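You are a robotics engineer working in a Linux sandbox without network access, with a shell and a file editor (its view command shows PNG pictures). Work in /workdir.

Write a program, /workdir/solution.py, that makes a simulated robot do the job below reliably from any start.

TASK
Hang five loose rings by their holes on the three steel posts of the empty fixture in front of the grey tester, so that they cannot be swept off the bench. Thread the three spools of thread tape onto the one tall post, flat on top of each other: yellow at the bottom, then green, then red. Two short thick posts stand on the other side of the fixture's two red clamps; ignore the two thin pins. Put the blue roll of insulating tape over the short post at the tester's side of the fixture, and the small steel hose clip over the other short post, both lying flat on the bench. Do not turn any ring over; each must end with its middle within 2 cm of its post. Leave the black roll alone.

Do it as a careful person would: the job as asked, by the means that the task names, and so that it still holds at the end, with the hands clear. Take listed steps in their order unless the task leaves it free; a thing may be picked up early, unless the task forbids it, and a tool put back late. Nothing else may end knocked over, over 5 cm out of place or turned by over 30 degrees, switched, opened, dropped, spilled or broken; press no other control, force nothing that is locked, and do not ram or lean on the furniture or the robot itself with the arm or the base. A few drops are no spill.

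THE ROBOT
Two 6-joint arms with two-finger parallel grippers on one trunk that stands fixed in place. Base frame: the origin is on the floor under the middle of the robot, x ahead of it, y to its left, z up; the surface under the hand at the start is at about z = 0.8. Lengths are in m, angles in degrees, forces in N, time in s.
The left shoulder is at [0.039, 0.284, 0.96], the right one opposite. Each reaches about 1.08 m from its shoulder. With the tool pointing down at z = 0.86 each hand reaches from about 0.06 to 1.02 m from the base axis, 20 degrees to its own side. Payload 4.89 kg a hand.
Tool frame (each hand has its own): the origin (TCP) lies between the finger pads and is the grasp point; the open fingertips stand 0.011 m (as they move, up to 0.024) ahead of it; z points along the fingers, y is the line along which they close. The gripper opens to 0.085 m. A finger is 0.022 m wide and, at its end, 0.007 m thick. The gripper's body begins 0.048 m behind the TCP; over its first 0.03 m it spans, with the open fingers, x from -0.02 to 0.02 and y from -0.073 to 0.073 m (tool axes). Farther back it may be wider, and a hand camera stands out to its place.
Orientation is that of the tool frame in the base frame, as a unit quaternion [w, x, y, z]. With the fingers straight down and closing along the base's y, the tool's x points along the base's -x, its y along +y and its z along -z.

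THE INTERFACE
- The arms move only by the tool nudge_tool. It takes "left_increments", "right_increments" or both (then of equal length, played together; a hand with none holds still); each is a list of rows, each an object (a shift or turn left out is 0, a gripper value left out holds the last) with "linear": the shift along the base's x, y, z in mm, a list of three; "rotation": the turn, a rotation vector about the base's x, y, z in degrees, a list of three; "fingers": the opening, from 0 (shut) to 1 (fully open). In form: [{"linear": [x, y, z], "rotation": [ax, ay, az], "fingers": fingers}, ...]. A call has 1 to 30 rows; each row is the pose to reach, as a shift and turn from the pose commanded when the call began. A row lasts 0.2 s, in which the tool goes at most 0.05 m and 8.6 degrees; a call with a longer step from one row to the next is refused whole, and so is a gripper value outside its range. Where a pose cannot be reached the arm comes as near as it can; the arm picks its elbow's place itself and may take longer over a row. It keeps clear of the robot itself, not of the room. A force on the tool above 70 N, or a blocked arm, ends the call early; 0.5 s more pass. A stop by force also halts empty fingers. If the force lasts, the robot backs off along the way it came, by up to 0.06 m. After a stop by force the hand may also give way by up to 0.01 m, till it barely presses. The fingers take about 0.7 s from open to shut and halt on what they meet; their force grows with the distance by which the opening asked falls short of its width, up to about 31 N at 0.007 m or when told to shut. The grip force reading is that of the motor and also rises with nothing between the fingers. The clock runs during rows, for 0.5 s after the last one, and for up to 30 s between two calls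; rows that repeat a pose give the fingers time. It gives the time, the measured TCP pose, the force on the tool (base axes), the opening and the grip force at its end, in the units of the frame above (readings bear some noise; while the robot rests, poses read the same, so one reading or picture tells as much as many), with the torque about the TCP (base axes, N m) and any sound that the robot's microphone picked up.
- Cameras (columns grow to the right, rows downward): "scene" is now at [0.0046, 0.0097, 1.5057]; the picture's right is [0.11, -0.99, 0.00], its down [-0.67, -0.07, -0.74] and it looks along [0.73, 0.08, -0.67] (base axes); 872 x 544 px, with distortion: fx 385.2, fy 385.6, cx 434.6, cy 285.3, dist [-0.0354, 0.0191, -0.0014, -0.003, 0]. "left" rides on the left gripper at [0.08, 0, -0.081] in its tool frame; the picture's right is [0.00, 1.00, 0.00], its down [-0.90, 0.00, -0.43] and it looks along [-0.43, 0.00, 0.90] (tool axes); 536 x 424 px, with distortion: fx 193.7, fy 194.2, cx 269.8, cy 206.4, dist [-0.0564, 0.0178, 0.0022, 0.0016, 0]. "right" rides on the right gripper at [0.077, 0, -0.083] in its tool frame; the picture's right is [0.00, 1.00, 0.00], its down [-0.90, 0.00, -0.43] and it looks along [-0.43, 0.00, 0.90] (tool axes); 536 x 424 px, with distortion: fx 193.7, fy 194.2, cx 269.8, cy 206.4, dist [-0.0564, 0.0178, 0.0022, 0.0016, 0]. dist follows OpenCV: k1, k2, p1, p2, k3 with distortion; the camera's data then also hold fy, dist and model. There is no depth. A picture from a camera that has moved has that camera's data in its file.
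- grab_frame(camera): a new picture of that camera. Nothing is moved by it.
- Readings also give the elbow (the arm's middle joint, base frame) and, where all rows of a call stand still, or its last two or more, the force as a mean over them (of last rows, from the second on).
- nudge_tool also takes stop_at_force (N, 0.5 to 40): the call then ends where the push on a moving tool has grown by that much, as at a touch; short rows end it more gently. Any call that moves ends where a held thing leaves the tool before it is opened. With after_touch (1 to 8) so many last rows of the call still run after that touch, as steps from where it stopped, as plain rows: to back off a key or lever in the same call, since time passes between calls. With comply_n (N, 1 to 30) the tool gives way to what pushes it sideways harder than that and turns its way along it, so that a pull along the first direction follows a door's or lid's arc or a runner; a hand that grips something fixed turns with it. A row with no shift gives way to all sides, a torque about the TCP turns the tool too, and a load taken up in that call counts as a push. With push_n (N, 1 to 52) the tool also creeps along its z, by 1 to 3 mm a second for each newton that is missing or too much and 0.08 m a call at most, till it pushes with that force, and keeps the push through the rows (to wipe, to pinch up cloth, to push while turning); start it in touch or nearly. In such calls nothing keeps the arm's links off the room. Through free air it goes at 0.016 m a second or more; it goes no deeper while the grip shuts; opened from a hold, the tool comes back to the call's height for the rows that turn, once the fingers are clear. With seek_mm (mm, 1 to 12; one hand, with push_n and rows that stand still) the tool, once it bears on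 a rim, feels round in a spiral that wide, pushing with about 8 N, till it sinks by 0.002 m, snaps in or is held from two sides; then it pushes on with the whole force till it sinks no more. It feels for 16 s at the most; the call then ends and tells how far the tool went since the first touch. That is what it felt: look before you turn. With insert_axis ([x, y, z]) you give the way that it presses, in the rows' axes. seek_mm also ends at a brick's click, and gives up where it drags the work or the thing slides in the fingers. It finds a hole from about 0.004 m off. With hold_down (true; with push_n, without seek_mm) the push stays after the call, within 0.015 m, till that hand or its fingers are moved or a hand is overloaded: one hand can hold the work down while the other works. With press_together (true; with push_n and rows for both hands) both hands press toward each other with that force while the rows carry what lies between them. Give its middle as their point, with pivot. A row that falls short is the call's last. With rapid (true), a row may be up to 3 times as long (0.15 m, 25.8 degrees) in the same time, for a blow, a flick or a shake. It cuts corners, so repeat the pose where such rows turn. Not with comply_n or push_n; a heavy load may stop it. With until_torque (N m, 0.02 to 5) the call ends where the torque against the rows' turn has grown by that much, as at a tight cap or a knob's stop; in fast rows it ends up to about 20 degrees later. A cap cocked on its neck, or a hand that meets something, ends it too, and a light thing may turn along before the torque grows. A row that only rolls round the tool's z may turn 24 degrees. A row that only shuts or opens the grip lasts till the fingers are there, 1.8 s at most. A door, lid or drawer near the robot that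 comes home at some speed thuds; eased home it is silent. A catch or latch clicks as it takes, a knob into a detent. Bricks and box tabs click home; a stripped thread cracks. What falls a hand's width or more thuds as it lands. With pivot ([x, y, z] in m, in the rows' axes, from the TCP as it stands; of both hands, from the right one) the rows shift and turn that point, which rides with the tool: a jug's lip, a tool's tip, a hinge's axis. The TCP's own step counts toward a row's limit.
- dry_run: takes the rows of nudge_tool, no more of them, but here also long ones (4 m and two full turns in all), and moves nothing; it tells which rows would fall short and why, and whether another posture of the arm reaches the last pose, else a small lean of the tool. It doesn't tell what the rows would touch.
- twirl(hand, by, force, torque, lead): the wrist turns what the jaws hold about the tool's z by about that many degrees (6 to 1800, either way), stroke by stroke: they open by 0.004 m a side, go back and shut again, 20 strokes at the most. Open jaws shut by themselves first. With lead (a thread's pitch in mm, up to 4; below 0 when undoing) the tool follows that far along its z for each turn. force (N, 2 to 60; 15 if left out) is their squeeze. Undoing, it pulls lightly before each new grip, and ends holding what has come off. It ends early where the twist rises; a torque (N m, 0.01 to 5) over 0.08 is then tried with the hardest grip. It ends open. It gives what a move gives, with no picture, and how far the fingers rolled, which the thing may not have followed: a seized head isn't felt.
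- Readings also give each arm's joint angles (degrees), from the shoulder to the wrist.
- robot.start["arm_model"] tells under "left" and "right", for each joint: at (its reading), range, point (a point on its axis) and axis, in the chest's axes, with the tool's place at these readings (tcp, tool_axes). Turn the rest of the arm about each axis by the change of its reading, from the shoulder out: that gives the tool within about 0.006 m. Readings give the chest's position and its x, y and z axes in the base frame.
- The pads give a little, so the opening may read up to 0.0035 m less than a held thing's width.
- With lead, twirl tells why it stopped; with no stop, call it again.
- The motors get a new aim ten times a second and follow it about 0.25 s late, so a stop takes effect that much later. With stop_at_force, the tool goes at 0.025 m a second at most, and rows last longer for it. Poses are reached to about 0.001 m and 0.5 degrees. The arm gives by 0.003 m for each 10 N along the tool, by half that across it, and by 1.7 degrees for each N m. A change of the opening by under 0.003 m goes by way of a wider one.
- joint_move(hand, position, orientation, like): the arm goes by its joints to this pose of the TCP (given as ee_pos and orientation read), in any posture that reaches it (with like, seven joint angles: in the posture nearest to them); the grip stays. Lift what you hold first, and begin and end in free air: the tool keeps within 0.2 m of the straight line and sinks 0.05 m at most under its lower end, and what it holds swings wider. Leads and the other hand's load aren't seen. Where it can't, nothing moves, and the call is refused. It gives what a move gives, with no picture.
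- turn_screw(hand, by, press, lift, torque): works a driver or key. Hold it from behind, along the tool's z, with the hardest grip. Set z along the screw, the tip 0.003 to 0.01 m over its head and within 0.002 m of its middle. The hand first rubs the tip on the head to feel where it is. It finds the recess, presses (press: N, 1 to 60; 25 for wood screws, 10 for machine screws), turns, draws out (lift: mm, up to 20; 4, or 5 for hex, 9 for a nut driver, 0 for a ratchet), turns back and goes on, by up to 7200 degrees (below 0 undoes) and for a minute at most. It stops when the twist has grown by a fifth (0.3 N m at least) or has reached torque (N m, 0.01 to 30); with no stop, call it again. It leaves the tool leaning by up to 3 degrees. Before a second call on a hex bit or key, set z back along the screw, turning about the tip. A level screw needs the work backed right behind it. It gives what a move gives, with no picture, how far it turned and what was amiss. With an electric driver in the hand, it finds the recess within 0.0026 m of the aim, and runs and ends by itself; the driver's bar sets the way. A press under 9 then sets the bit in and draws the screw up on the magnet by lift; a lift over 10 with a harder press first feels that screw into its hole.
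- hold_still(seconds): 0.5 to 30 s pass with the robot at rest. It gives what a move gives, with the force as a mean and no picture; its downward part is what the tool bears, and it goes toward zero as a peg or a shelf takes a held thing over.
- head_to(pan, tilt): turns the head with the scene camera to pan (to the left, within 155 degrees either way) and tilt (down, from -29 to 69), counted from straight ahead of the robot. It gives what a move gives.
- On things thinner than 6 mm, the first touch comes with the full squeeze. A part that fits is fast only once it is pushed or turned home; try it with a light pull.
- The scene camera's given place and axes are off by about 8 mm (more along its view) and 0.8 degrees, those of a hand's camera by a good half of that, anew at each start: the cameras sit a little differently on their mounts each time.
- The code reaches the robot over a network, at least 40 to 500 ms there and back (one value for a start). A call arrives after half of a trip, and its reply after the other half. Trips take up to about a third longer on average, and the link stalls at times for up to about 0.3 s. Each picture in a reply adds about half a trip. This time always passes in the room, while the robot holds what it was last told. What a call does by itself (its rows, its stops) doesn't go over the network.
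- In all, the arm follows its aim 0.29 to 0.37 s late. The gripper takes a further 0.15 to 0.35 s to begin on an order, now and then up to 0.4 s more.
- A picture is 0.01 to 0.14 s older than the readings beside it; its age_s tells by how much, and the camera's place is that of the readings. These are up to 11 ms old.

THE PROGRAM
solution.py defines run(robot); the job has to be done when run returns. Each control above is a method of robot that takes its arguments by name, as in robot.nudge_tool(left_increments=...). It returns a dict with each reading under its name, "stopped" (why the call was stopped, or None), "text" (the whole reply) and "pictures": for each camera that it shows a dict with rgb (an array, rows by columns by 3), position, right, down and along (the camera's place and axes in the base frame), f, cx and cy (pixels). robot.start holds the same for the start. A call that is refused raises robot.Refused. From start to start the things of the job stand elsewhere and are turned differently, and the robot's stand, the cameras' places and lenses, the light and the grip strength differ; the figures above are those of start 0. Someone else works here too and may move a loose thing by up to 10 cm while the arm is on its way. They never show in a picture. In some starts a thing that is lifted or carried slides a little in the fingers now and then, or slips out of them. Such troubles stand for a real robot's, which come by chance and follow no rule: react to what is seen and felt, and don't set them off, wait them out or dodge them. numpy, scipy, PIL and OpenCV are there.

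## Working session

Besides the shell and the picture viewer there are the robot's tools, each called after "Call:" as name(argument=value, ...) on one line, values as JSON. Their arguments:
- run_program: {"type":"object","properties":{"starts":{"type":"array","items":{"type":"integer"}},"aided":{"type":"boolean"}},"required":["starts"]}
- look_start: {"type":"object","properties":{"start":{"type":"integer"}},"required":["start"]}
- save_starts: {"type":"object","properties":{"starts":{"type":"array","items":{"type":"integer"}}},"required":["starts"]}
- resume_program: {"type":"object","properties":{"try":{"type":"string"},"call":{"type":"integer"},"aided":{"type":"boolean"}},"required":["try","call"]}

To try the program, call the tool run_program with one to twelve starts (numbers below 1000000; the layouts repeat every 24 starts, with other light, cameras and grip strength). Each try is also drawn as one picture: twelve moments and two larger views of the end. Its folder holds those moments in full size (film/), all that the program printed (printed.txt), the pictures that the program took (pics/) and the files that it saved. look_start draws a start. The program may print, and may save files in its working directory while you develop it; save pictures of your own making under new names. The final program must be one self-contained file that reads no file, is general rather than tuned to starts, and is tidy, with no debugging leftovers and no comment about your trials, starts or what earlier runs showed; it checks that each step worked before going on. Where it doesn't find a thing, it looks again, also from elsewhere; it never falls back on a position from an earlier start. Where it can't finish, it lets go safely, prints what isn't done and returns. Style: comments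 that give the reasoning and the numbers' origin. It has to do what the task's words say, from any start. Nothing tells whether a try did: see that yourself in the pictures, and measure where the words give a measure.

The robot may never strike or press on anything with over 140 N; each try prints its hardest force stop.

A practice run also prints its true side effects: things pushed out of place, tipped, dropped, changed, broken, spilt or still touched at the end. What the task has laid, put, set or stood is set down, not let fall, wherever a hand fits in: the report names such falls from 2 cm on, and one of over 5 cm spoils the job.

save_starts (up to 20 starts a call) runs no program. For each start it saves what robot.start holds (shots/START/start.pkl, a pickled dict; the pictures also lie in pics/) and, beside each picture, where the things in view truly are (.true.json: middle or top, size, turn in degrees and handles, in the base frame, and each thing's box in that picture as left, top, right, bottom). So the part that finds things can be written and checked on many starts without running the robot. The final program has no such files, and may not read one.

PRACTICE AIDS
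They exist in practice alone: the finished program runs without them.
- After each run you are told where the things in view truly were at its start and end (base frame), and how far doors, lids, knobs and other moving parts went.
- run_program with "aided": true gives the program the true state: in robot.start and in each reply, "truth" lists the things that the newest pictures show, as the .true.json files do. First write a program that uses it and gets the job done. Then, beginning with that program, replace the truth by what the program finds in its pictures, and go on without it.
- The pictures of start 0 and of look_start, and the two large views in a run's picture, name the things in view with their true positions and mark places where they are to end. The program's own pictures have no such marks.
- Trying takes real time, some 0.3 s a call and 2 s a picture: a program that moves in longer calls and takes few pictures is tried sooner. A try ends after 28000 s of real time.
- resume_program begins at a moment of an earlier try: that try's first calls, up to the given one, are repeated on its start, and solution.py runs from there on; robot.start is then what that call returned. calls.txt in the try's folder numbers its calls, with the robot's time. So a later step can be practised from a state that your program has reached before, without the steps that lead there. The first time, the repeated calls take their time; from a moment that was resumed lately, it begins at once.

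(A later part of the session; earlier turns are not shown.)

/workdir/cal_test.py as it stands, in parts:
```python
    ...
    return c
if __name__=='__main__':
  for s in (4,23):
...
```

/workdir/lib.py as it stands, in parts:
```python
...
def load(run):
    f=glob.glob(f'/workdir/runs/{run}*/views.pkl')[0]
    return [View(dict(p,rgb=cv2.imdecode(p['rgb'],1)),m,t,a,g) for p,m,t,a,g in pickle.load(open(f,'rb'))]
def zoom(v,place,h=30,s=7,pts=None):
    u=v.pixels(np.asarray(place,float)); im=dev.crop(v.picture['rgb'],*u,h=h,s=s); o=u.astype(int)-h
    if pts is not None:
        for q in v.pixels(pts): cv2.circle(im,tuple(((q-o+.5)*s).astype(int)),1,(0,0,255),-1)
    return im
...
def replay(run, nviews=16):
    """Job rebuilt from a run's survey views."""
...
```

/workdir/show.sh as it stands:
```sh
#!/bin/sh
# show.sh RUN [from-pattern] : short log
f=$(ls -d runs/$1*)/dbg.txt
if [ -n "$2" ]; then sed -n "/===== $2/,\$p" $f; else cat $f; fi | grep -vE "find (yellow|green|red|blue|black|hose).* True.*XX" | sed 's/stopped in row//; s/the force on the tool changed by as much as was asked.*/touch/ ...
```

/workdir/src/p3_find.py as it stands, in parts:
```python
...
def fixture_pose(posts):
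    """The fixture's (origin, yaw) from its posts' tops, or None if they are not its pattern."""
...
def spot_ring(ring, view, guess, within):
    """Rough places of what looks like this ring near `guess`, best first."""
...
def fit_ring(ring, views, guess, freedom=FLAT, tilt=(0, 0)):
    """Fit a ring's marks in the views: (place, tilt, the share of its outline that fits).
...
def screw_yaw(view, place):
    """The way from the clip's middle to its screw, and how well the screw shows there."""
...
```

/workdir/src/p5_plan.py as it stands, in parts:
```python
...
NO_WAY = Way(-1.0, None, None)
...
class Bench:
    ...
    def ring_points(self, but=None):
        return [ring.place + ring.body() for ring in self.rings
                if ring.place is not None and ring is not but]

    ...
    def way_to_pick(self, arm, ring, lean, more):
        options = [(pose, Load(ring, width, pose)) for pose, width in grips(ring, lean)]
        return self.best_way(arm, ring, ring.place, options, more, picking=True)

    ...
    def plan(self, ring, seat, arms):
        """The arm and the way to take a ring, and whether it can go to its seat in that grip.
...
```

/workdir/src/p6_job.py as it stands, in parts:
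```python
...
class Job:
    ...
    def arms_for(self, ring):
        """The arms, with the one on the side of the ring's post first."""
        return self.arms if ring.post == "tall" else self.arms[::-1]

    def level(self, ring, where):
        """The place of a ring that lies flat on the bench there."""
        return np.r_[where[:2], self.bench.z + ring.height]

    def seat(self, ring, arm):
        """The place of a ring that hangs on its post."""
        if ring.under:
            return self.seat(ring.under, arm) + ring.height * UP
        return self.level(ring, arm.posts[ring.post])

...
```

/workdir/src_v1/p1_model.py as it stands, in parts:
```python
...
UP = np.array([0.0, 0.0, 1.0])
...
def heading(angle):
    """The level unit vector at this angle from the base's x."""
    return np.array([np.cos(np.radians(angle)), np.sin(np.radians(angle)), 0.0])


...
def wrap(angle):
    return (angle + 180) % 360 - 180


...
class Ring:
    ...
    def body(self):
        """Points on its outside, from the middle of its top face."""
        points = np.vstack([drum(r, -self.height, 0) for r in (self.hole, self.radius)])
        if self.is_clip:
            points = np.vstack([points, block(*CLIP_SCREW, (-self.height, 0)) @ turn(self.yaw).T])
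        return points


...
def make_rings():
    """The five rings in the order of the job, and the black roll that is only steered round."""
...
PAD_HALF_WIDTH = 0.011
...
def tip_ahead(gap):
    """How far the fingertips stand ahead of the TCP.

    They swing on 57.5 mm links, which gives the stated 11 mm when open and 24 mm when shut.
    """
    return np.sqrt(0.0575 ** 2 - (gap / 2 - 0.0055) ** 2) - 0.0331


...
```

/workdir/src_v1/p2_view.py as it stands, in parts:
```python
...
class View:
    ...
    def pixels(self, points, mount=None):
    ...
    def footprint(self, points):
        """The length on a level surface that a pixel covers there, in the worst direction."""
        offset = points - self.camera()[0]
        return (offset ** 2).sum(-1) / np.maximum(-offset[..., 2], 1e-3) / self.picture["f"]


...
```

```bash
cd /workdir; ./show.sh 012_start44 hose | head -50; echo ------; ./show.sh 012_start95 red | head -120; cat lib.py
```

```text
 687  522 ===== hose clip
 688  522 plan hose clip right [ 0.601 -0.154  0.826 82.     0.   ] room 10 w 19 back 0 True
 697  539 look 36 right [ 0.601 -0.154  0.879 82.027  0.002]
 697  539   find hose clip 0.01 True [ 0.6008 -0.1579  0.8078] [0. 0.] -72.0 F1.00
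 698  539 plan hose clip right [  0.6    -0.154   0.826 108.      0.   ] room 10 w 19 back 0 True
 701  544 look 37 right [  0.6    -0.154   0.879 107.964   0.013]
 702  544   find hose clip 0.01 True [ 0.6007 -0.1578  0.8078] [0. 0.] -70.0 F1.00
 702  544 plan hose clip right [  0.599  -0.154   0.826 110.      0.   ] room 10 w 19 back 0 True
 708  552 look 38 right [  0.599  -0.154   0.826 109.99    0.013]
 710  556 picked gap 0.0184 held [ 4.1  0.  18. ] F1.00
 711  556   route 19 z 0.854 0.858
 718  564   stop right [ 0.7104 -0.0542  0.858 ] [-0.4, -0.5, 0.0] 0.0084  20 (right hand): the held thing left the tool; the commanded pose is now th
 718  564 TROUBLE the hose clip left the fingers 
 724  575 look 39 right [  0.716  -0.053   0.93  -19.985   0.027]
 730  584 look 40 right [  0.716  -0.053   0.93  110.022   0.032]
 731  584   find hose clip 0.01 False [ 0.7165 -0.053   0.8078] [0. 0.] -70.0 F0.38 L0.69(z-38 t48)
 732  584   find hose clip 0.25 True [ 0.6944 -0.0568  0.8078] [0. 0.] -86.0 F0.98
 733  584 INSPECT hose clip False [-22.2  -3.7   0.2] tilt 1.2 share 0.99
 741  584 plan hose clip None
 748  597 look 41 right [ 0.694 -0.057  0.95  90.    -0.049]
 748  597   find hose clip 0.01 True [ 0.6942 -0.0566  0.808 ] [0. 0.] -84.0 L0.99(z0 t1) L0.46(z9 t39) L0.45(z5 t39) F0.98
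 748  597 TROUBLE no hand can get at the hose clip 
 757  597 plan hose clip None
 763  606 look 42 right [ 0.694 -0.057  0.95  90.    -0.049]
 763  606   find hose clip 0.01 True [ 0.6942 -0.0566  0.808 ] [0. 0.] -84.0 F0.98
 763  606 TROUBLE no hand can get at the hose clip 
 770  606 plan hose clip None
 775  616 look 43 right [ 0.694 -0.057  0.95  90.    -0.049]
 775  616   find hose clip 0.01 True [ 0.6943 -0.0569  0.808 ] [0. 0.] -84.0 F0.96
 775  616 TROUBLE no hand can get at the hose clip 
 783  616 plan hose clip None
 788  626 look 44 right [ 0.694 -0.057  0.95  90.    -0.049]
 788  626   find hose clip 0.01 True [ 0.6944 -0.0569  0.808 ] [0. 0.] -84.0 F0.96
 788  626 TROUBLE no hand can get at the hose clip 
 799  626 plan hose clip None
 804  636 look 45 right [ 0.694 -0.057  0.95  90.    -0.049]
 804  636   find hose clip 0.01 True [ 0.6943 -0.0568  0.808 ] [0. 0.] -84.0 F0.98
 804  636 TROUBLE no hand can get at the hose clip 
 813  636 plan hose clip None
 819  646 look 46 right [ 0.694 -0.057  0.95  90.    -0.049]
 819  646   find hose clip 0.01 True [ 0.6942 -0.057   0.808 ] [0. 0.] -84.0 F0.98
 819  646 TROUBLE no hand can get at the hose clip 
 827  646 plan hose clip None
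 833  657 look 47 right [ 0.694 -0.057  0.95  90.     0.049]
 833  657   find hose clip 0.01 True [ 0.6943 -0.057   0.808 ] [0. 0.] -84.0 F1.00
 833  657 TROUBLE no hand can get at the hose clip 
 841  657 plan hose clip None
 846  667 look 48 right [ 0.694 -0.057  0.95  90.     0.049]
 846  667   find hose clip 0.01 True [ 0.6943 -0.057   0.808 ] [0. 0.] -84.0 F1.00
 846  667 TROUBLE no hand can get at the hose clip 
------
 528  316 ===== red spool
 528  316 plan red spool left [  0.641  -0.048   0.822 -90.      0.   ] room 10 w 54 back 0 True
 542  331 look 26 left [  0.641  -0.048   0.875 -90.032  -0.032]
 545  331   find red spool 0.01 True [ 0.6403 -0.0483  0.8149] [0. 0.] 0.0 F0.95
 545  331 plan red spool left [  0.64   -0.048   0.822 -90.      0.   ] room 10 w 54 back 0 True
 552  339 look 27 left [  0.64   -0.048   0.822 -90.032  -0.032]
 552  339 TROUBLE the red spool is no longer between the fingers F0.00
 554  343 plan red spool left [  0.64   -0.048   0.822 -90.      0.   ] room 10 w 54 back 0 True
 557  346 look 28 left [  0.64   -0.048   0.875 -89.935  -0.032]
 564  346   find red spool 0.01 False [ 0.6403 -0.0483  0.8149] [0. 0.] 0.0 F0.00 L0.00(z0 t0)
 565  346   find red spool 0.2 True [0.6593 0.0392 0.8149] [0. 0.] 0.0 F1.00
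 571  346 plan red spool left [ 0.655  0.038  0.825 20.    25.   ] room 10 w 54 back 60 True
 582  363 look 29 left [ 0.599  0.017  0.878 19.984 24.97 ]
 585  363   find black roll 0.01 True [0.5708 0.1118 0.8189] [0. 0.] 0.0 F1.00
 585  363   find red spool 0.01 True [0.6594 0.0388 0.8149] [0. 0.] 0.0 F0.99
 591  363 plan red spool left [ 0.655  0.037  0.825 20.    25.   ] room 10 w 54 back 60 True
 603  381 look 30 left [ 0.655  0.037  0.825 19.984 24.97 ]
 612  386 picked gap 0.0501 held [-0.1  0.  11.6] F0.82
 614  386   route 35 z 0.854 0.89
 634  404 look 31 left [ 0.785  0.146  0.888 19.984 25.085]
 634  404   load gap 0.0501 held [ 1.1 -0.9 11. ] F0.63 F0.00 F0.40 L0.72(z-2 t2) L0.42(z-6 t12) L0.55(z-6 t8)
 643  413   stop left [0.7861 0.1478 0.8556] [-0.4, -0.6, 0.4] 0.0501  13 (left hand): touch
 643  413 let go off by [-0.2  0.2  0.3]
 651  422 look 32 left [ 0.79   0.148  0.93  20.03   0.045]
 657  429 look 33 left [   0.79     0.148    0.93  -109.939    0.051]
 657  429   find red spool 0.01 True [0.7898 0.1485 0.8452] [0. 0.] 0.0 F0.92
 657  429 INSPECT red spool True [ 0.   0.5 -0.3] tilt 1.4 share 0.92
 657  429 hung red spool
 657  429 ===== blue roll
 658  429 plan blue roll right [ 0.569 -0.288  0.82   0.     0.   ] room 10 w 62 back 0 True
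 671  447 look 34 right [ 0.569 -0.288  0.873  0.069 -0.046]
 674  447   find blue roll 0.01 True [ 0.5683 -0.2881  0.8189] [0. 0.] 0.0 F0.97
 675  447 plan blue roll right [ 0.568 -0.288  0.82   0.     0.   ] room 10 w 62 back 0 True
 680  455 look 35 right [ 0.568 -0.288  0.82   0.069 -0.046]
 682  459 picked gap 0.0598 held [0.8 0.  1.7] F1.00
 685  459   route 44 z 0.849 0.853
 706  481 look 36 right [ 0.855 -0.003  0.851 29.981 -0.012]
 706  481   load gap 0.0598 held [ 1.5 -0.4  1.7] F0.96 F0.96 F0.96
 713  488   stop right [ 0.8557 -0.0028  0.8211] [0.7, 0.1, 0.5] 0.0598  26 (right hand): touch
 713  488 let go off by [ 0.6 -0.4  0.5]
 720  499 look 37 right [  0.846  -0.01    0.93  -19.962   0.064]
 725  506 look 38 right [  0.846  -0.01    0.93  110.041  -0.032]
 725  506   find blue roll 0.01 True [ 0.8545 -0.0034  0.8194] [0. 0.] 0.0 F1.00
 726  506 INSPECT blue roll True [ 1.   0.1 -0.4] tilt 0.8 share 1.00
 726  506 hung blue roll
 726  506 ===== hose clip
 736  506 plan hose clip None
 748  527 look 39 left [  0.759   0.05    0.952 -90.065   0.016]
 748  527   find hose clip 0.01 False [0.7584 0.0492 0.8079] [0. 0.] 170.0 L1.00(z-1 t1) L1.00(z-0 t1) L1.00(z-4 t1) F0.00 L0.00(z14 t12)
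 752  527   find hose clip 0.27 False [0.7584 0.0492 0.8079] [0. 0.] 170.0 F0.00 F0.00 F0.33 F0.00 L0.50(z-1 t38) F0.00 F0.00 L0.00(z0 t0) F0.42 F0.55
 757  536 look 40 left [ 0.758  0.049  0.95  19.962  0.068]
 757  536   find hose clip 0.01 False [0.7584 0.0492 0.8079] [0. 0.] 170.0 F0.40 L0.42(z4 t3)
 763  536   find hose clip 0.27 False [0.7584 0.0492 0.8079] [0. 0.] 170.0 F0.62 F0.00 F0.62 F0.67 F0.00 L0.00(z0 t0) F0.54 F0.50 F0.00 F0.54
 770  549 look 41 left [   0.758    0.049    0.95  -149.974    0.016]
 770  549   find hose clip 0.01 False [0.7584 0.0492 0.8079] [0. 0.] 170.0 F0.00 L0.00(z0 t0)
 774  549   find hose clip 0.27 False [0.7584 0.0492 0.8079] [0. 0.] 170.0 F0.00 F0.00 L0.00(z0 t0) F0.40 L0.50(z42 t43) F0.00 F0.00 F0.00 L0.00(z0 t0) F0.00
 779  559 look 42 left [  0.47    0.27    1.    -70.01    0.024]
 782  562 look 43 left [  0.49    0.05    1.    -70.01    0.006]
 785  566 look 44 left [  0.78    0.05    0.999 -70.01   -0.019]
 788  569 look 45 left [  0.75    0.27    1.    -99.996   0.032]
 788  569   find hose clip 0.01 False [0.7584 0.0492 0.8079] [0. 0.] 170.0 F0.00
 792  569   find hose clip 0.32 False [0.7584 0.0492 0.8079] [0. 0.] 170.0 F0.60 F0.27 F0.00 F0.00 F0.00 F0.00 F0.00 F0.00 F0.00 F0.00
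 793  569   find hose clip 0.01 False [0.7584 0.0492 0.8079] [0. 0.] 170.0 F0.31
 800  569   find hose clip 0.32 False [0.7584 0.0492 0.8079] [0. 0.] 170.0 F0.33 F0.00 F0.00 F0.00 F0.00 F0.35 F0.00 F0.00 F0.35 F0.00
 800  569   find hose clip 0.01 False [0.7584 0.0492 0.8079] [0. 0.] 170.0 F0.25
 807  569   find hose clip 0.32 False [0.7584 0.0492 0.8079] [0. 0.] 170.0 F0.54 F0.25 F0.27 F0.00 F0.54 F0.00 F0.60 F0.00 F0.44 F0.00
 807  569   find hose clip 0.01 False [0.7584 0.0492 0.8079] [0. 0.] 170.0 F0.00
 812  569   find hose clip 0.32 False [0.7584 0.0492 0.8079] [0. 0.] 170.0 F0.68 F0.50 F0.00 F0.00 F0.00 F0.00 F0.27 F0.35 F0.00 F0.38
 828  603 look 46 right [ 0.47  -0.27   1.004 69.978 -0.038]
 830  606 look 47 right [ 0.49  -0.05   1.    70.061  0.006]
 833  609 look 48 right [ 0.78  -0.05   0.999 69.978 -0.013]
 836  612 look 49 right [  0.75   -0.27    1.    100.028   0.044]
 836  612   find hose clip 0.01 False [0.7584 0.0492 0.8079] [0. 0.] 170.0 F0.00
 840  612   find hose clip 0.32 False [0.7584 0.0492 0.8079] [0. 0.] 170.0 F0.58 F0.54 F0.27 F0.44 F0.47 F0.27 F0.00 F0.00 F0.00 F0.00
 840  612   find hose clip 0.01 False [0.7584 0.0492 0.8079] [0. 0.] 170.0 F0.00
 841  612   find hose clip 0.32 True [ 0.692  -0.2004  0.8079] [0. 0.] -94.0 F0.92
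 841  612 TROUBLE no hand can get at the hose clip 
 847  612 plan hose clip right [  0.693  -0.193   0.828 -94.     15.   ] room 10 w 19 back 0 True
 862  638 look 50 right [  0.692  -0.193   0.881 -94.046  14.942]
 862  638   find hose clip 0.01 True [ 0.6914 -0.2007  0.8079] [0. 0.] -80.0 F0.77 L0.92(z3 t5) F0.79 L0.90(z3 t5)
 865  638 plan hose clip right [  0.689  -0.184   0.826 -80.     50.   ] room 5 w 19 back 0 True
 869  646 look 51 right [  0.688  -0.184   0.879 -80.019  50.031]
 870  646   find hose clip 0.01 True [ 0.6912 -0.1994  0.8079] [0. 0.] -78.0 F0.58 F0.60
 875  646 plan hose clip right [  0.69   -0.192   0.828 -78.     15.   ] room 7 w 19 back 0 True
 882  656 look 52 right [  0.69   -0.192   0.881 -77.975  15.008]
 883  656   find hose clip 0.01 True [ 0.6916 -0.2002  0.8079] [0. 0.] -86.0 F0.71 L0.90(z1 t6) F0.71 L0.92(z1 t5)
 888  656 plan hose clip right [  0.691  -0.194   0.828 -86.     10.   ] room 8 w 19 back 0 True
 897  669 look 53 right [  0.691  -0.194   0.828 -85.953   9.997]
 900  671 picked gap 0.0182 held [-2.8  0.  20.1] F0.60
 900  671   route 23 z 0.859 0.927
 918  687 look 54 right [  0.768   0.003   0.857 -99.971  10.019]
 918  687   load gap 0.0179 held [-2.2  0.7 20. ] F0.92 F0.37 F0.00
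 925  694   stop right [0.767  0.0028 0.8274] [0.1, 0.0, 0.2] 0.0179  25 (right hand): touch
 925  694 let go off by [0.3 0.4 0.2]
 939  706 look 55 right [  0.767  -0.003   0.93  -20.056   0.008]
 945  713 look 56 right [  0.767  -0.003   0.93  109.99    0.006]
 945  713   find hose clip 0.01 True [ 0.7667 -0.0031  0.8081] [0. 0.] -102.0 F0.94
 945  713 INSPECT hose clip True [ 0.5  0.1 -0.6] tilt 0.4 share 0.88
 945  713 hung hose clip
 945  713 ===== red spool
 956  726 look 57 left [ 0.79   0.148  0.933 19.985 -0.034]
 961  732 look 58 left [   0.79     0.148    0.93  -110.041   -0.039]
 961  732   find red spool 0.01 True [0.7898 0.1482 0.8446] [0. 0.] 0.0 L0.88(z-1 t0) L0.86(z-1 t1) L0.86(z-5 t1) F0.93
 962  732 INSPECT red spool True [ 0.1  0.4 -1.1] tilt 0.9 share 0.92
 962  732 hung red spool
 962  732 ===== blue roll
 973  750 look 59 right [  0.847  -0.01    0.933 -19.962   0.031]
 977  756 look 60 right [  0.846  -0.01    0.93  109.958  -0.038]
 977  756   find blue roll 0.01 True [ 0.855  -0.0035  0.8184] [0. 0.] 0.0 L0.92(z-1 t1) L0.92(z-1 t1) L0.92(z-5 t1) F1.00
 977  756 INSPECT blue roll True [ 1.1  0.1 -0.3] tilt 0.6 share 1.00
 977  756 hung blue roll
 977  756 ===== hose clip
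 981  763 look 61 right [  0.767  -0.003   0.93  -20.034  -0.019]
 985  769 look 62 right [  0.766  -0.003   0.93  109.958   0.006]
 986  769   find hose clip 0.01 True [ 0.7668 -0.0032  0.8073] [0. 0.] -100.0 L1.00(z0 t1) L1.00(z-0 t1) L1.00(z-4 t1) F0.94
 986  769 INSPECT hose clip True [ 0.4 -0.  -0.8] tilt 1.2 share 0.91
 986  769 hung hose clip
 990  776 end
import time,pickle,sys,glob
exec(''.join(open(f).read() for f in sorted(glob.glob('/workdir/src/p[1-6]*.py'))))
np.set_printoptions(suppress=True,precision=4,linewidth=200)
import dev
def load(run):
    f=glob.glob(f'/workdir/runs/{run}*/views.pkl')[0]
    return [View(dict(p,rgb=cv2.imdecode(p['rgb'],1)),m,t,a,g) for p,m,t,a,g in pickle.load(open(f,'rb'))]
def zoom(v,place,h=30,s=7,pts=None):
    u=v.pixels(np.asarray(place,float)); im=dev.crop(v.picture['rgb'],*u,h=h,s=s); o=u.astype(int)-h
    if pts is not None:
        for q in v.pixels(pts): cv2.circle(im,tuple(((q-o+.5)*s).astype(int)),1,(0,0,255),-1)
    return im
def whole(v): return v.picture['rgb'][...,::-1]
import re
def replay(run, nviews=16):
    """Job rebuilt from a run's survey views."""
    V=load(run); txt=open(glob.glob(f'/workdir/runs/{run}*/dbg.txt')[0]).read()
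    s=int(re.search(r'start(\d+)',glob.glob(f'/workdir/runs/{run}*')[0]).group(1))
    class R: pass
    rb=R(); rb.start=dev.start(s%24)[0]; job=Job(rb)
    job.bench=Bench(float(re.search(r'bench ([\d.]+)',txt).group(1)),job.rings)
    P=[np.array(m.split(),float) for m in re.findall(r'  post \[([^\]]*)\]',txt)]
    job.arms[1].posts=dict(zip(POSTS,P[:3])); job.arms[0].posts=dict(zip(POSTS,P[3:6]))
    sides=dict((int(n),s) for n,s in re.findall(r'look (\d+) (\w+)',txt))
    for a in job.arms: a.views=[v for i,v in enumerate(V[:nviews]) if sides[i]==a.side]
    job.map_bench()
    return job,V
def showmap(b,s=4,pts=None):
    h=cv2.applyColorMap(np.clip(b.heights/0.15*255,0,255).astype(np.uint8),cv2.COLORMAP_JET); h[b.heights==0]=0
    h[(b.heights==0)&b.bare]=(60,60,60)
    for p in b.ring_points(): h[b.cells(p)]=(255,255,255)
    h=cv2.resize(h,None,fx=s,fy=s,interpolation=cv2.INTER_NEAREST)
    return h[::-1,::-1].copy()
```

View /workdir/runs/012_start44/film.png

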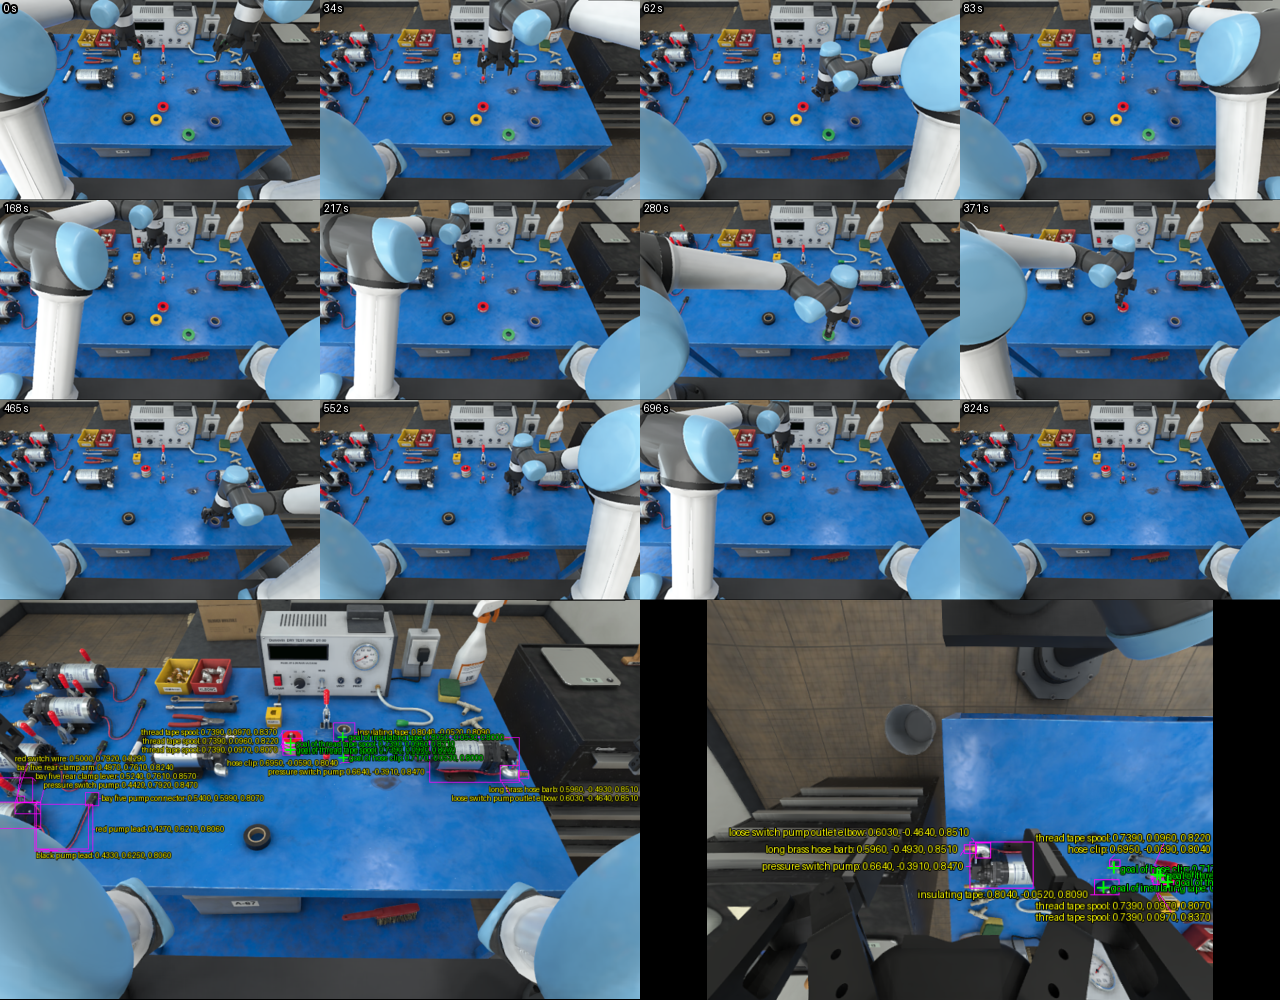

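```bash
cd /workdir; grep -h -B3 -A8 "left the fingers" runs/01[12]*/dbg.txt | grep -E "picked|stop|route|find.*True" | grep -v "0.01 True" | cut -c1-130 | head -70; nproc; cat > t20.py <<'E'
from lib import *
V=load('012_start44')
p=np.array([0.6943,-0.0568,0.808])
cv2.imwrite('o.png',np.hstack([zoom(V[i],p,h=60,s=4) for i in (39,40,41)]))
E
python3 t20.py
```

```text
 437  284 picked gap 0.0537 held [0.3 0.  7.3] F0.93
 438  284   route 53 z 0.851 0.887
 443  290   stop left [0.4747 0.0063 0.8506] [-0.1, -0.1, 0.4] 0.0446 stopped in row 11 (left hand): the held thing left the tool;
 452  296   find green spool 0.2 True [ 0.4653 -0.0133  0.8147] [0. 0.] 0.0 F0.96
 489  335 picked gap 0.0536 held [-0.   0.   6.9] F0.96
 489  335   route 25 z 0.853 0.887
 494  340   stop left [0.5898 0.1697 0.8509] [0.0, 0.4, -0.1] 0.0445 stopped in row 9 (left hand): the held thing left the tool; t
 501  346   find red spool 0.19 True [0.5761 0.1508 0.8149] [0. 0.] 0.0 F0.99
 350  171 picked gap 0.0498 held [0.8 0.  6.8] F0.98
 352  171   route 35 z 0.849 0.886
 355  174   stop left [0.4359 0.2813 0.8493] [-0.6, 0.1, 0.4] 0.0437 stopped in row 4 (left hand): the held thing left the tool; t
 365  179   find yellow spool 0.2 True [0.413  0.2839 0.8147] [0. 0.] 0.0 F0.96
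 631  480 picked gap 0.0184 held [-4.   0.  17.7] F0.98
 633  480   route 37 z 0.853 0.857
 637  487   stop right [0.6844 0.0113 0.8535] [0.4, -0.4, -0.1] 0.0092 stopped in row 20 (right hand): the held thing left the too
 660  514   find hose clip 0.27 True [0.6628 0.0245 0.8077] [0. 0.] 18.0 F0.46 L0.61(z2 t39) F0.98
 562  456 picked gap 0.0603 held [0.2 0.  1. ] F1.00
 563  456   route 37 z 0.848 0.852
 572  469   stop right [ 0.738  -0.0935  0.8474] [-0.2, 0.5, -0.7] 0.0523 stopped in row 4 (right hand): the held thing left the t
 578  475   find blue roll 0.19 True [ 0.7256 -0.1067  0.8189] [0. 0.] 0.0 F1.00
 458  277 picked gap 0.052 held [-0.1  0.   7.2] F0.95
 458  277   route 47 z 0.851 0.887
 463  281   stop left [ 0.5079 -0.008   0.8506] [0.0, 0.9, -0.1] 0.044 stopped in row 5 (left hand): the held thing left the tool;
 474  286   find green spool 0.2 True [ 0.5008 -0.0279  0.8147] [0. 0.] 0.0 F0.97
 585  391 picked gap 0.0535 held [1.1 0.  7.9] F0.98
 586  391   route 25 z 0.888 0.897
 589  395   stop left [0.7189 0.0384 0.8541] [0.9, -0.6, -0.1] 0.044 stopped in row 5 (left hand): the held thing left the tool; t
 604  410   find red spool 0.2 True [0.6988 0.0369 0.8147] [0. 0.] 0.0 F0.94
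 689  507 picked gap 0.0616 held [-0.7  0.   1.9] F1.00
 690  507   route 35 z 0.849 0.853
 697  517   stop right [ 0.7204 -0.0455  0.8491] [0.2, -1.2, 0.5] 0.0525 stopped in row 19 (right hand): the held thing left the t
 710  556 picked gap 0.0184 held [ 4.1  0.  18. ] F1.00
 711  556   route 19 z 0.854 0.858
 718  564   stop right [ 0.7104 -0.0542  0.858 ] [-0.4, -0.5, 0.0] 0.0084 stopped in row 20 (right hand): the held thing left the 
 732  584   find hose clip 0.25 True [ 0.6944 -0.0568  0.8078] [0. 0.] -86.0 F0.98
 627  406 picked gap 0.0618 held [-1.7  0.   2.8] F1.00
 628  406   route 41 z 0.849 0.853
 644  426   stop right [ 0.896  -0.0038  0.8527] [-0.8, -1.0, -0.7] 0.0522 stopped in row 21 (right hand): the held thing left the
 661  442   find blue roll 0.25 True [ 0.8688 -0.0085  0.8303] [  4. -20.] 0.0 F0.43 L0.86(z12 t21)
 624  415 picked gap 0.0617 held [-0.1  0.   1.6] F1.00
 625  415   route 31 z 0.848 0.852
 636  429   stop right [ 0.8222 -0.0693  0.8522] [-0.9, -0.8, 0.3] 0.0522 stopped in row 13 (right hand): the held thing left the 
 644  436   find blue roll 0.19 True [ 0.796  -0.0821  0.8188] [0. 0.] 0.0 F1.00
2
```

View /workdir/o.png

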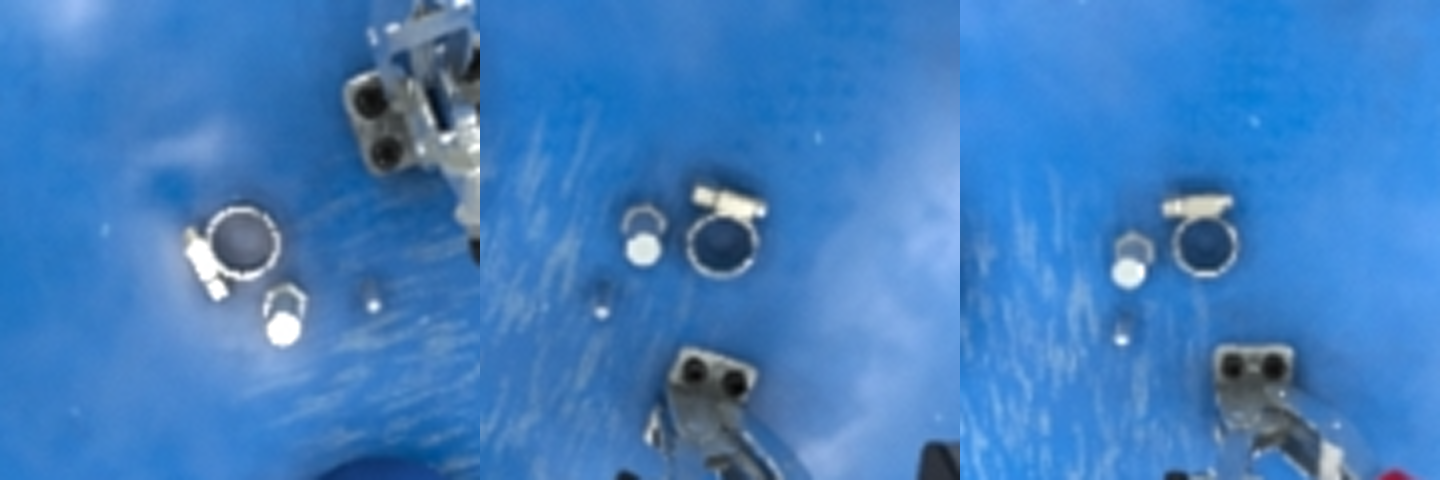

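```bash
cd /workdir; cat > t21.py <<'E'
from lib import *
import sys
def setup(run,k):
    job,V=replay(run); b=job.bench
    for r in job.wanted[:k]:
        r.place=job.seat(r,job.arms_for(r)[0]); r.hung=True
    for r in job.wanted[k+1:]:
        r.place=None
    job.rings[-1].place=None
    for a in job.arms: a.pose=np.array([0.5,0.2*a.sign,1,0,0.])
    return job,b,job.wanted[k],fixture_pose(job.arms[0].posts)[0]
def possible(b,ring):
    pts=np.vstack([b.solids,*b.ring_points(but=ring)])
    pts=pts[pts[:,2]<ring.place[2]]
    beside=np.linalg.norm((pts-ring.place)[:,:2],axis=1)
    return beside.min()>ring.radius+0.001 and cKDTree(pts).query(ring.place+ring.body())[0].min()>0.002
if __name__=='__main__':
    run,k=sys.argv[1],int(sys.argv[2])
    job,b,ring,F=setup(run,k); rng=np.random.default_rng(0)
    ys=np.arange(0.16,-0.121,-0.02) if k<3 else np.arange(0.08,-0.121,-0.02)
    out=[]
    for x in np.arange(0.08,-0.181,-0.02):
        row=''
        for y in ys:
            ring.place=job.level(ring,F+(x,y,0)); ring.yaw=rng.uniform(-180,180)
            if not possible(b,ring): row+=' .'; continue
            arms=job.arms_for(ring); p=b.plan(ring,job.seat(ring,arms[0]),arms)
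            row+=' X' if p is None else ' d' if p[2] else ' a'
            out.append((x,y,ring.yaw,row[-1]))
        print('%5.2f'%x,row,flush=True)
    pickle.dump(out,open(f'cov_{run}_{k}.pkl','wb'))
E
(timeout 570 python3 t21.py 012_start41 4 > c4.txt &  timeout 570 python3 t21.py 012_start41 1 > c1.txt; wait); cat c4.txt; echo; cat c1.txt
```

```text
 0.08  d d X . . . . . X d d
 0.06  d X X . . . . . . d d
 0.04  d d . . X . . . . X d
 0.02  X d . . X . . . . . d
-0.00  . . d d d X X X d d d
-0.02  . . d d d X X X X d d
-0.04  . X d X X . . . d d d
-0.06  X d d . . . X . d d d
-0.08  d d X . . . X d d d d
-0.10  d d . . . . d d d d d
-0.12  d d d X X X d d d d d
-0.14  d d d d d d d d d d d
-0.16  d d d d d d d d d d d
-0.18  d d d d d d d d d d d

 0.08  . . . d d d . . . . . X d d d
 0.06  . . . d d d . . . . . . . d d
 0.04  d d d d d d . . . . . . . d d
 0.02  d d . . . . . . d d . . d d d
-0.00  d . . . . . d d d d d d d d d
-0.02  d . . . . . d d d . . . d d d
-0.04  d . . . . . d . . . . . . d d
-0.06  d d . . . . . . . . . . . d d
-0.08  d d d d d d . . . . . d d d d
-0.10  d d d d d d . . . . . d d d d
-0.12  d d d d d d d . . . d d d d d
-0.14  d d d d d d d d d d d d d d d
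-0.16  d d d d d d d d d d d d d d d
-0.18  d d d d d d d d d d d d d d d
```

```bash
cd /workdir; cat > t22.py <<'E'
from t21 import *
import t21, lib
def grips2(ring, lean):
    c, s = np.cos(np.radians(lean)), np.sin(np.radians(lean))
    for yaw in range(-180,180,15):
        across=ring.body()@heading(yaw+90); width=round(np.ptp(across),3); mid=(across.max()+across.min())/2
        tip = tip_ahead(width)
        behind = tip * s - PAD_HALF_WIDTH * c * lean / 60
        above = tip * c + PAD_HALF_WIDTH * s + 0.002 - ring.height
        for sh in SH:
            tcp = ring.place + mid*heading(yaw+90) - (behind+sh) * heading(yaw) + above * UP
            yield np.r_[tcp, wrap(yaw), lean], width
run='012_start41'
job,b,ring,F=setup(run,4)
lib.grips=grips2
for name,SH,play in (('any',[0],0.014),('any+shift',[0,-0.006,0.006],0.014),('any+play6',[0],0.006),('any+shift+play6',[0,-0.006,0.006],0.006)):
    lib.PLAY=play; res=[]; t=time.time()
    for x,y,yaw,c in pickle.load(open(f'cov_{run}_4.pkl','rb'))+[(-0.066,-0.057,-86,'X')]:
        if c!='X': continue
        ring.place=job.level(ring,F+(x,y,0)); ring.yaw=yaw
        ok=None
        for lean in range(0,55,10):
            for arm in job.arms[::-1]:
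                w=b.way_to_pick(arm,ring,lean,[])
                if w is not NO_WAY: ok=lean; break
            if ok is not None: break
        res.append(ok)
        if ok is None: print('   ',round(x,2),round(y,2),round(yaw))
    print(name,res,sum(r is None for r in res),time.time()-t,flush=True)
E
timeout 570 python3 t22.py
```

```text
    0.08 0.04 -165
    0.08 -0.08 16
    0.06 0.04 -168
    0.04 -0.0 179
    0.02 0.08 80
    0.02 -0.0 140
    -0.0 -0.04 103
    -0.0 -0.06 -94
    -0.04 0.06 159
    -0.04 0.02 -142
    -0.04 -0.0 46
    -0.06 0.08 178
    -0.06 -0.04 103
    -0.08 -0.04 173
    -0.12 -0.0 93
any [None, None, 10, None, None, 10, None, None, 0, None, None, 0, 0, 0, 0, None, None, None, None, None, 0, None, 40, None, 40, 0] 15 48.75288701057434
    0.08 -0.08 16
    0.06 0.04 -168
    0.04 -0.0 179
    0.02 -0.0 140
    -0.04 0.02 -142
    -0.04 -0.0 46
    -0.06 -0.04 103
    -0.12 -0.0 93
any+shift [30, None, 10, None, None, 10, 0, None, 0, 0, 0, 0, 0, 0, 0, 0, None, None, 0, None, 0, 50, 30, None, 30, 0] 8 74.33315801620483
    0.08 -0.08 16
    0.06 0.04 -168
    0.04 -0.0 179
    0.02 0.08 80
    -0.0 -0.04 103
    -0.0 -0.06 -94
    -0.04 0.06 159
    -0.04 0.02 -142
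    -0.04 -0.0 46
    -0.06 0.08 178
    -0.06 -0.04 103
    -0.12 -0.0 93
any+play6 [40, None, 10, None, None, 10, None, 0, 0, None, None, 0, 0, 0, 0, None, None, None, None, None, 0, 0, 40, None, 40, 0] 12 45.47859454154968
    0.08 -0.08 16
    0.06 0.04 -168
    0.04 -0.0 179
    -0.04 0.02 -142
    -0.04 -0.0 46
    -0.06 -0.04 103
    -0.12 -0.0 93
any+shift+play6 [20, None, 10, None, None, 10, 0, 0, 0, 0, 0, 0, 0, 0, 0, 0, None, None, 0, None, 0, 0, 10, None, 30, 0] 7 60.08299517631531
```

```bash
cd /workdir; grep -n -B3 "find hose clip.*True" runs/012_start95/dbg.txt | cut -c1-200 | head -40; echo; for d in runs/01[12]*; do echo -n "$d: "; grep "find hose clip.*True" $d/dbg.txt | sed 's/.*True \[\([^]]*\)\].*/\1/' | awk '{printf "(%.2f,%.2f)\n",$1,$2}' | uniq | tr '\n' ' '; echo; done
```

```text
29- 244  116   find green spool 0.36 True [ 0.4543 -0.1497  0.8149] [0. 0.] 0.0 F0.96
30- 246  116   find red spool 0.36 True [ 0.6406 -0.0486  0.8149] [0. 0.] 0.0 F0.96
31- 255  116   find blue roll 0.36 True [ 0.5688 -0.2881  0.8189] [0. 0.] 0.0 F1.00
32: 295  116   find hose clip 0.36 True [0.7584 0.0492 0.8079] [0. 0.] 170.0 F0.00 F0.79 F0.00 F0.00 F0.00 F0.00 F0.00 F0.00 F0.00 F0.00
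--
144- 836  612   find hose clip 0.01 False [0.7584 0.0492 0.8079] [0. 0.] 170.0 F0.00
145- 840  612   find hose clip 0.32 False [0.7584 0.0492 0.8079] [0. 0.] 170.0 F0.58 F0.54 F0.27 F0.44 F0.47 F0.27 F0.00 F0.00 F0.00 F0.00
146- 840  612   find hose clip 0.01 False [0.7584 0.0492 0.8079] [0. 0.] 170.0 F0.00
147: 841  612   find hose clip 0.32 True [ 0.692  -0.2004  0.8079] [0. 0.] -94.0 F0.92
148- 841  612 TROUBLE no hand can get at the hose clip 
149- 847  612 plan hose clip right [  0.693  -0.193   0.828 -94.     15.   ] room 10 w 19 back 0 True
150- 862  638 look 50 right [  0.692  -0.193   0.881 -94.046  14.942]
151: 862  638   find hose clip 0.01 True [ 0.6914 -0.2007  0.8079] [0. 0.] -80.0 F0.77 L0.92(z3 t5) F0.79 L0.90(z3 t5)
152- 865  638 plan hose clip right [  0.689  -0.184   0.826 -80.     50.   ] room 5 w 19 back 0 True
153- 869  646 look 51 right [  0.688  -0.184   0.879 -80.019  50.031]
154: 870  646   find hose clip 0.01 True [ 0.6912 -0.1994  0.8079] [0. 0.] -78.0 F0.58 F0.60
155- 875  646 plan hose clip right [  0.69   -0.192   0.828 -78.     15.   ] room 7 w 19 back 0 True
156- 882  656 look 52 right [  0.69   -0.192   0.881 -77.975  15.008]
157: 883  656   find hose clip 0.01 True [ 0.6916 -0.2002  0.8079] [0. 0.] -86.0 F0.71 L0.90(z1 t6) F0.71 L0.92(z1 t5)
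--
165- 925  694 let go off by [0.3 0.4 0.2]
166- 939  706 look 55 right [  0.767  -0.003   0.93  -20.056   0.008]
167- 945  713 look 56 right [  0.767  -0.003   0.93  109.99    0.006]
168: 945  713   find hose clip 0.01 True [ 0.7667 -0.0031  0.8081] [0. 0.] -102.0 F0.94
--
183- 977  756 ===== hose clip
184- 981  763 look 61 right [  0.767  -0.003   0.93  -20.034  -0.019]
185- 985  769 look 62 right [  0.766  -0.003   0.93  109.958   0.006]
186: 986  769   find hose clip 0.01 True [ 0.7668 -0.0032  0.8073] [0. 0.] -100.0 L1.00(z0 t1) L1.00(z-0 t1) L1.00(z-4 t1) F0.94

runs/011_start25: (0.66,-0.15) (0.82,-0.00) 
runs/011_start26: (0.63,-0.15) (0.77,0.05) 
runs/011_start27: (0.68,-0.05) (0.77,-0.00) 
runs/011_start29: (0.71,-0.05) (0.82,-0.00) 
runs/011_start30: (0.47,-0.12) (0.72,-0.05) 
runs/011_start31: (0.51,-0.07) (0.77,-0.00) 
runs/011_start33: (0.62,-0.08) (0.77,-0.00) 
runs/011_start34: (0.56,-0.12) (0.82,-0.05) 
runs/011_start36: (0.57,0.03) (0.71,0.05) 
runs/011_start37: (0.65,0.05) (0.66,0.02) (0.72,0.05) 
runs/011_start52: (0.61,0.02) (0.72,0.05) 
runs/011_start71: (0.69,-0.20) (0.77,-0.00) 
runs/012_start39: (0.59,0.02) (0.59,0.03) (0.72,-0.00) 
runs/012_start40: (0.79,-0.11) (0.77,0.05) 
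runs/012_start41: (0.76,-0.06) (0.82,-0.00) 
runs/012_start43: (0.61,-0.01) (0.77,-0.05) 
runs/012_start44: (0.60,-0.16) (0.69,-0.06) 
runs/012_start45: (0.62,-0.18) (0.61,-0.18) (0.72,-0.00) 
runs/012_start46: (0.64,-0.17) (0.77,-0.00) 
runs/012_start48: (0.69,-0.13) (0.82,-0.00) 
runs/012_start58: (0.56,-0.12) (0.82,-0.05) 
runs/012_start66: (0.62,-0.13) (0.61,-0.13) (0.62,-0.13) (0.61,-0.13) (0.76,-0.05) 
runs/012_start76: (0.61,0.02) (0.72,0.05) 
runs/012_start95: (0.76,0.05) (0.69,-0.20) (0.77,-0.00) 
```

```bash
cd /workdir; cat > t23.py <<'E'
from lib import *
V=load('012_start95')
p=np.array([0.6916,-0.2003,0.808])
ims=[]
for i in list(range(4,12))+[46,47,48,49,50,51,52,53]:
    v=V[i]; u=v.pixels(p)
    if not (10<u[0]<526 and 10<u[1]<414): continue
    r=make_rings()[4]
    sp=spot_ring(r,v,np.r_[v.tcp[:2],0.808],0.36)
    rank=[k for k,s in enumerate(sp) if np.linalg.norm(s-p)<0.005]
    pl,_,sh=fit_ring(r,[v],p); y,plain=screw_yaw(v,pl)
    print(i,u.round(),'fp %.2f'%(v.footprint(p)*1000),'hidden',v.hidden[int(u[1]),int(u[0])],'rank',rank,len(sp),'share %.2f plain %.2f yaw %d'%(sh,plain,y))
    im=zoom(v,p,h=35,s=4); cv2.putText(im,str(i),(5,20),0,0.7,(0,255,255),2); ims.append(im)
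while len(ims)%5: ims.append(ims[0]*0)
cv2.imwrite('o.png',np.vstack([np.hstack(ims[i:i+5]) for i in range(0,len(ims),5)]))
E
python3 t23.py
```

```text
4 [299. 270.] fp 3.17 hidden False rank [4] 32 share 0.81 plain 0.69 yaw -96
5 [198. 260.] fp 3.30 hidden False rank [] 30 share 1.00 plain 0.02 yaw 20
6 [167. 109.] fp 2.03 hidden False rank [7] 40 share 0.85 plain 0.58 yaw -82
7 [323. 156.] fp 1.83 hidden False rank [3] 31 share 0.88 plain 0.54 yaw -88
8 [113. 227.] fp 2.75 hidden False rank [1] 26 share 0.77 plain 0.63 yaw -84
11 [459. 135.] fp 2.22 hidden False rank [4] 39 share 0.83 plain 0.67 yaw -80
46 [168. 249.] fp 2.98 hidden True rank [] 39 share 0.00 plain 0.60 yaw -96
47 [ 96. 123.] fp 2.54 hidden False rank [1] 31 share 0.92 plain 0.70 yaw -94
48 [295.  30.] fp 1.59 hidden False rank [5] 37 share 0.92 plain 0.69 yaw -86
49 [295. 220.] fp 1.92 hidden False rank [] 34 share 0.27 plain 0.34 yaw -156
50 [264. 199.] fp 1.13 hidden False rank [1] 23 share 0.77 plain 0.48 yaw -86
51 [264. 166.] fp 1.74 hidden False rank [1] 9 share 0.58 plain 0.55 yaw -78
52 [264. 199.] fp 1.14 hidden False rank [1] 21 share 0.75 plain 0.48 yaw -84
53 [261. 249.] fp 1.03 hidden False rank [3] 21 share 0.60 plain 0.57 yaw -88
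```

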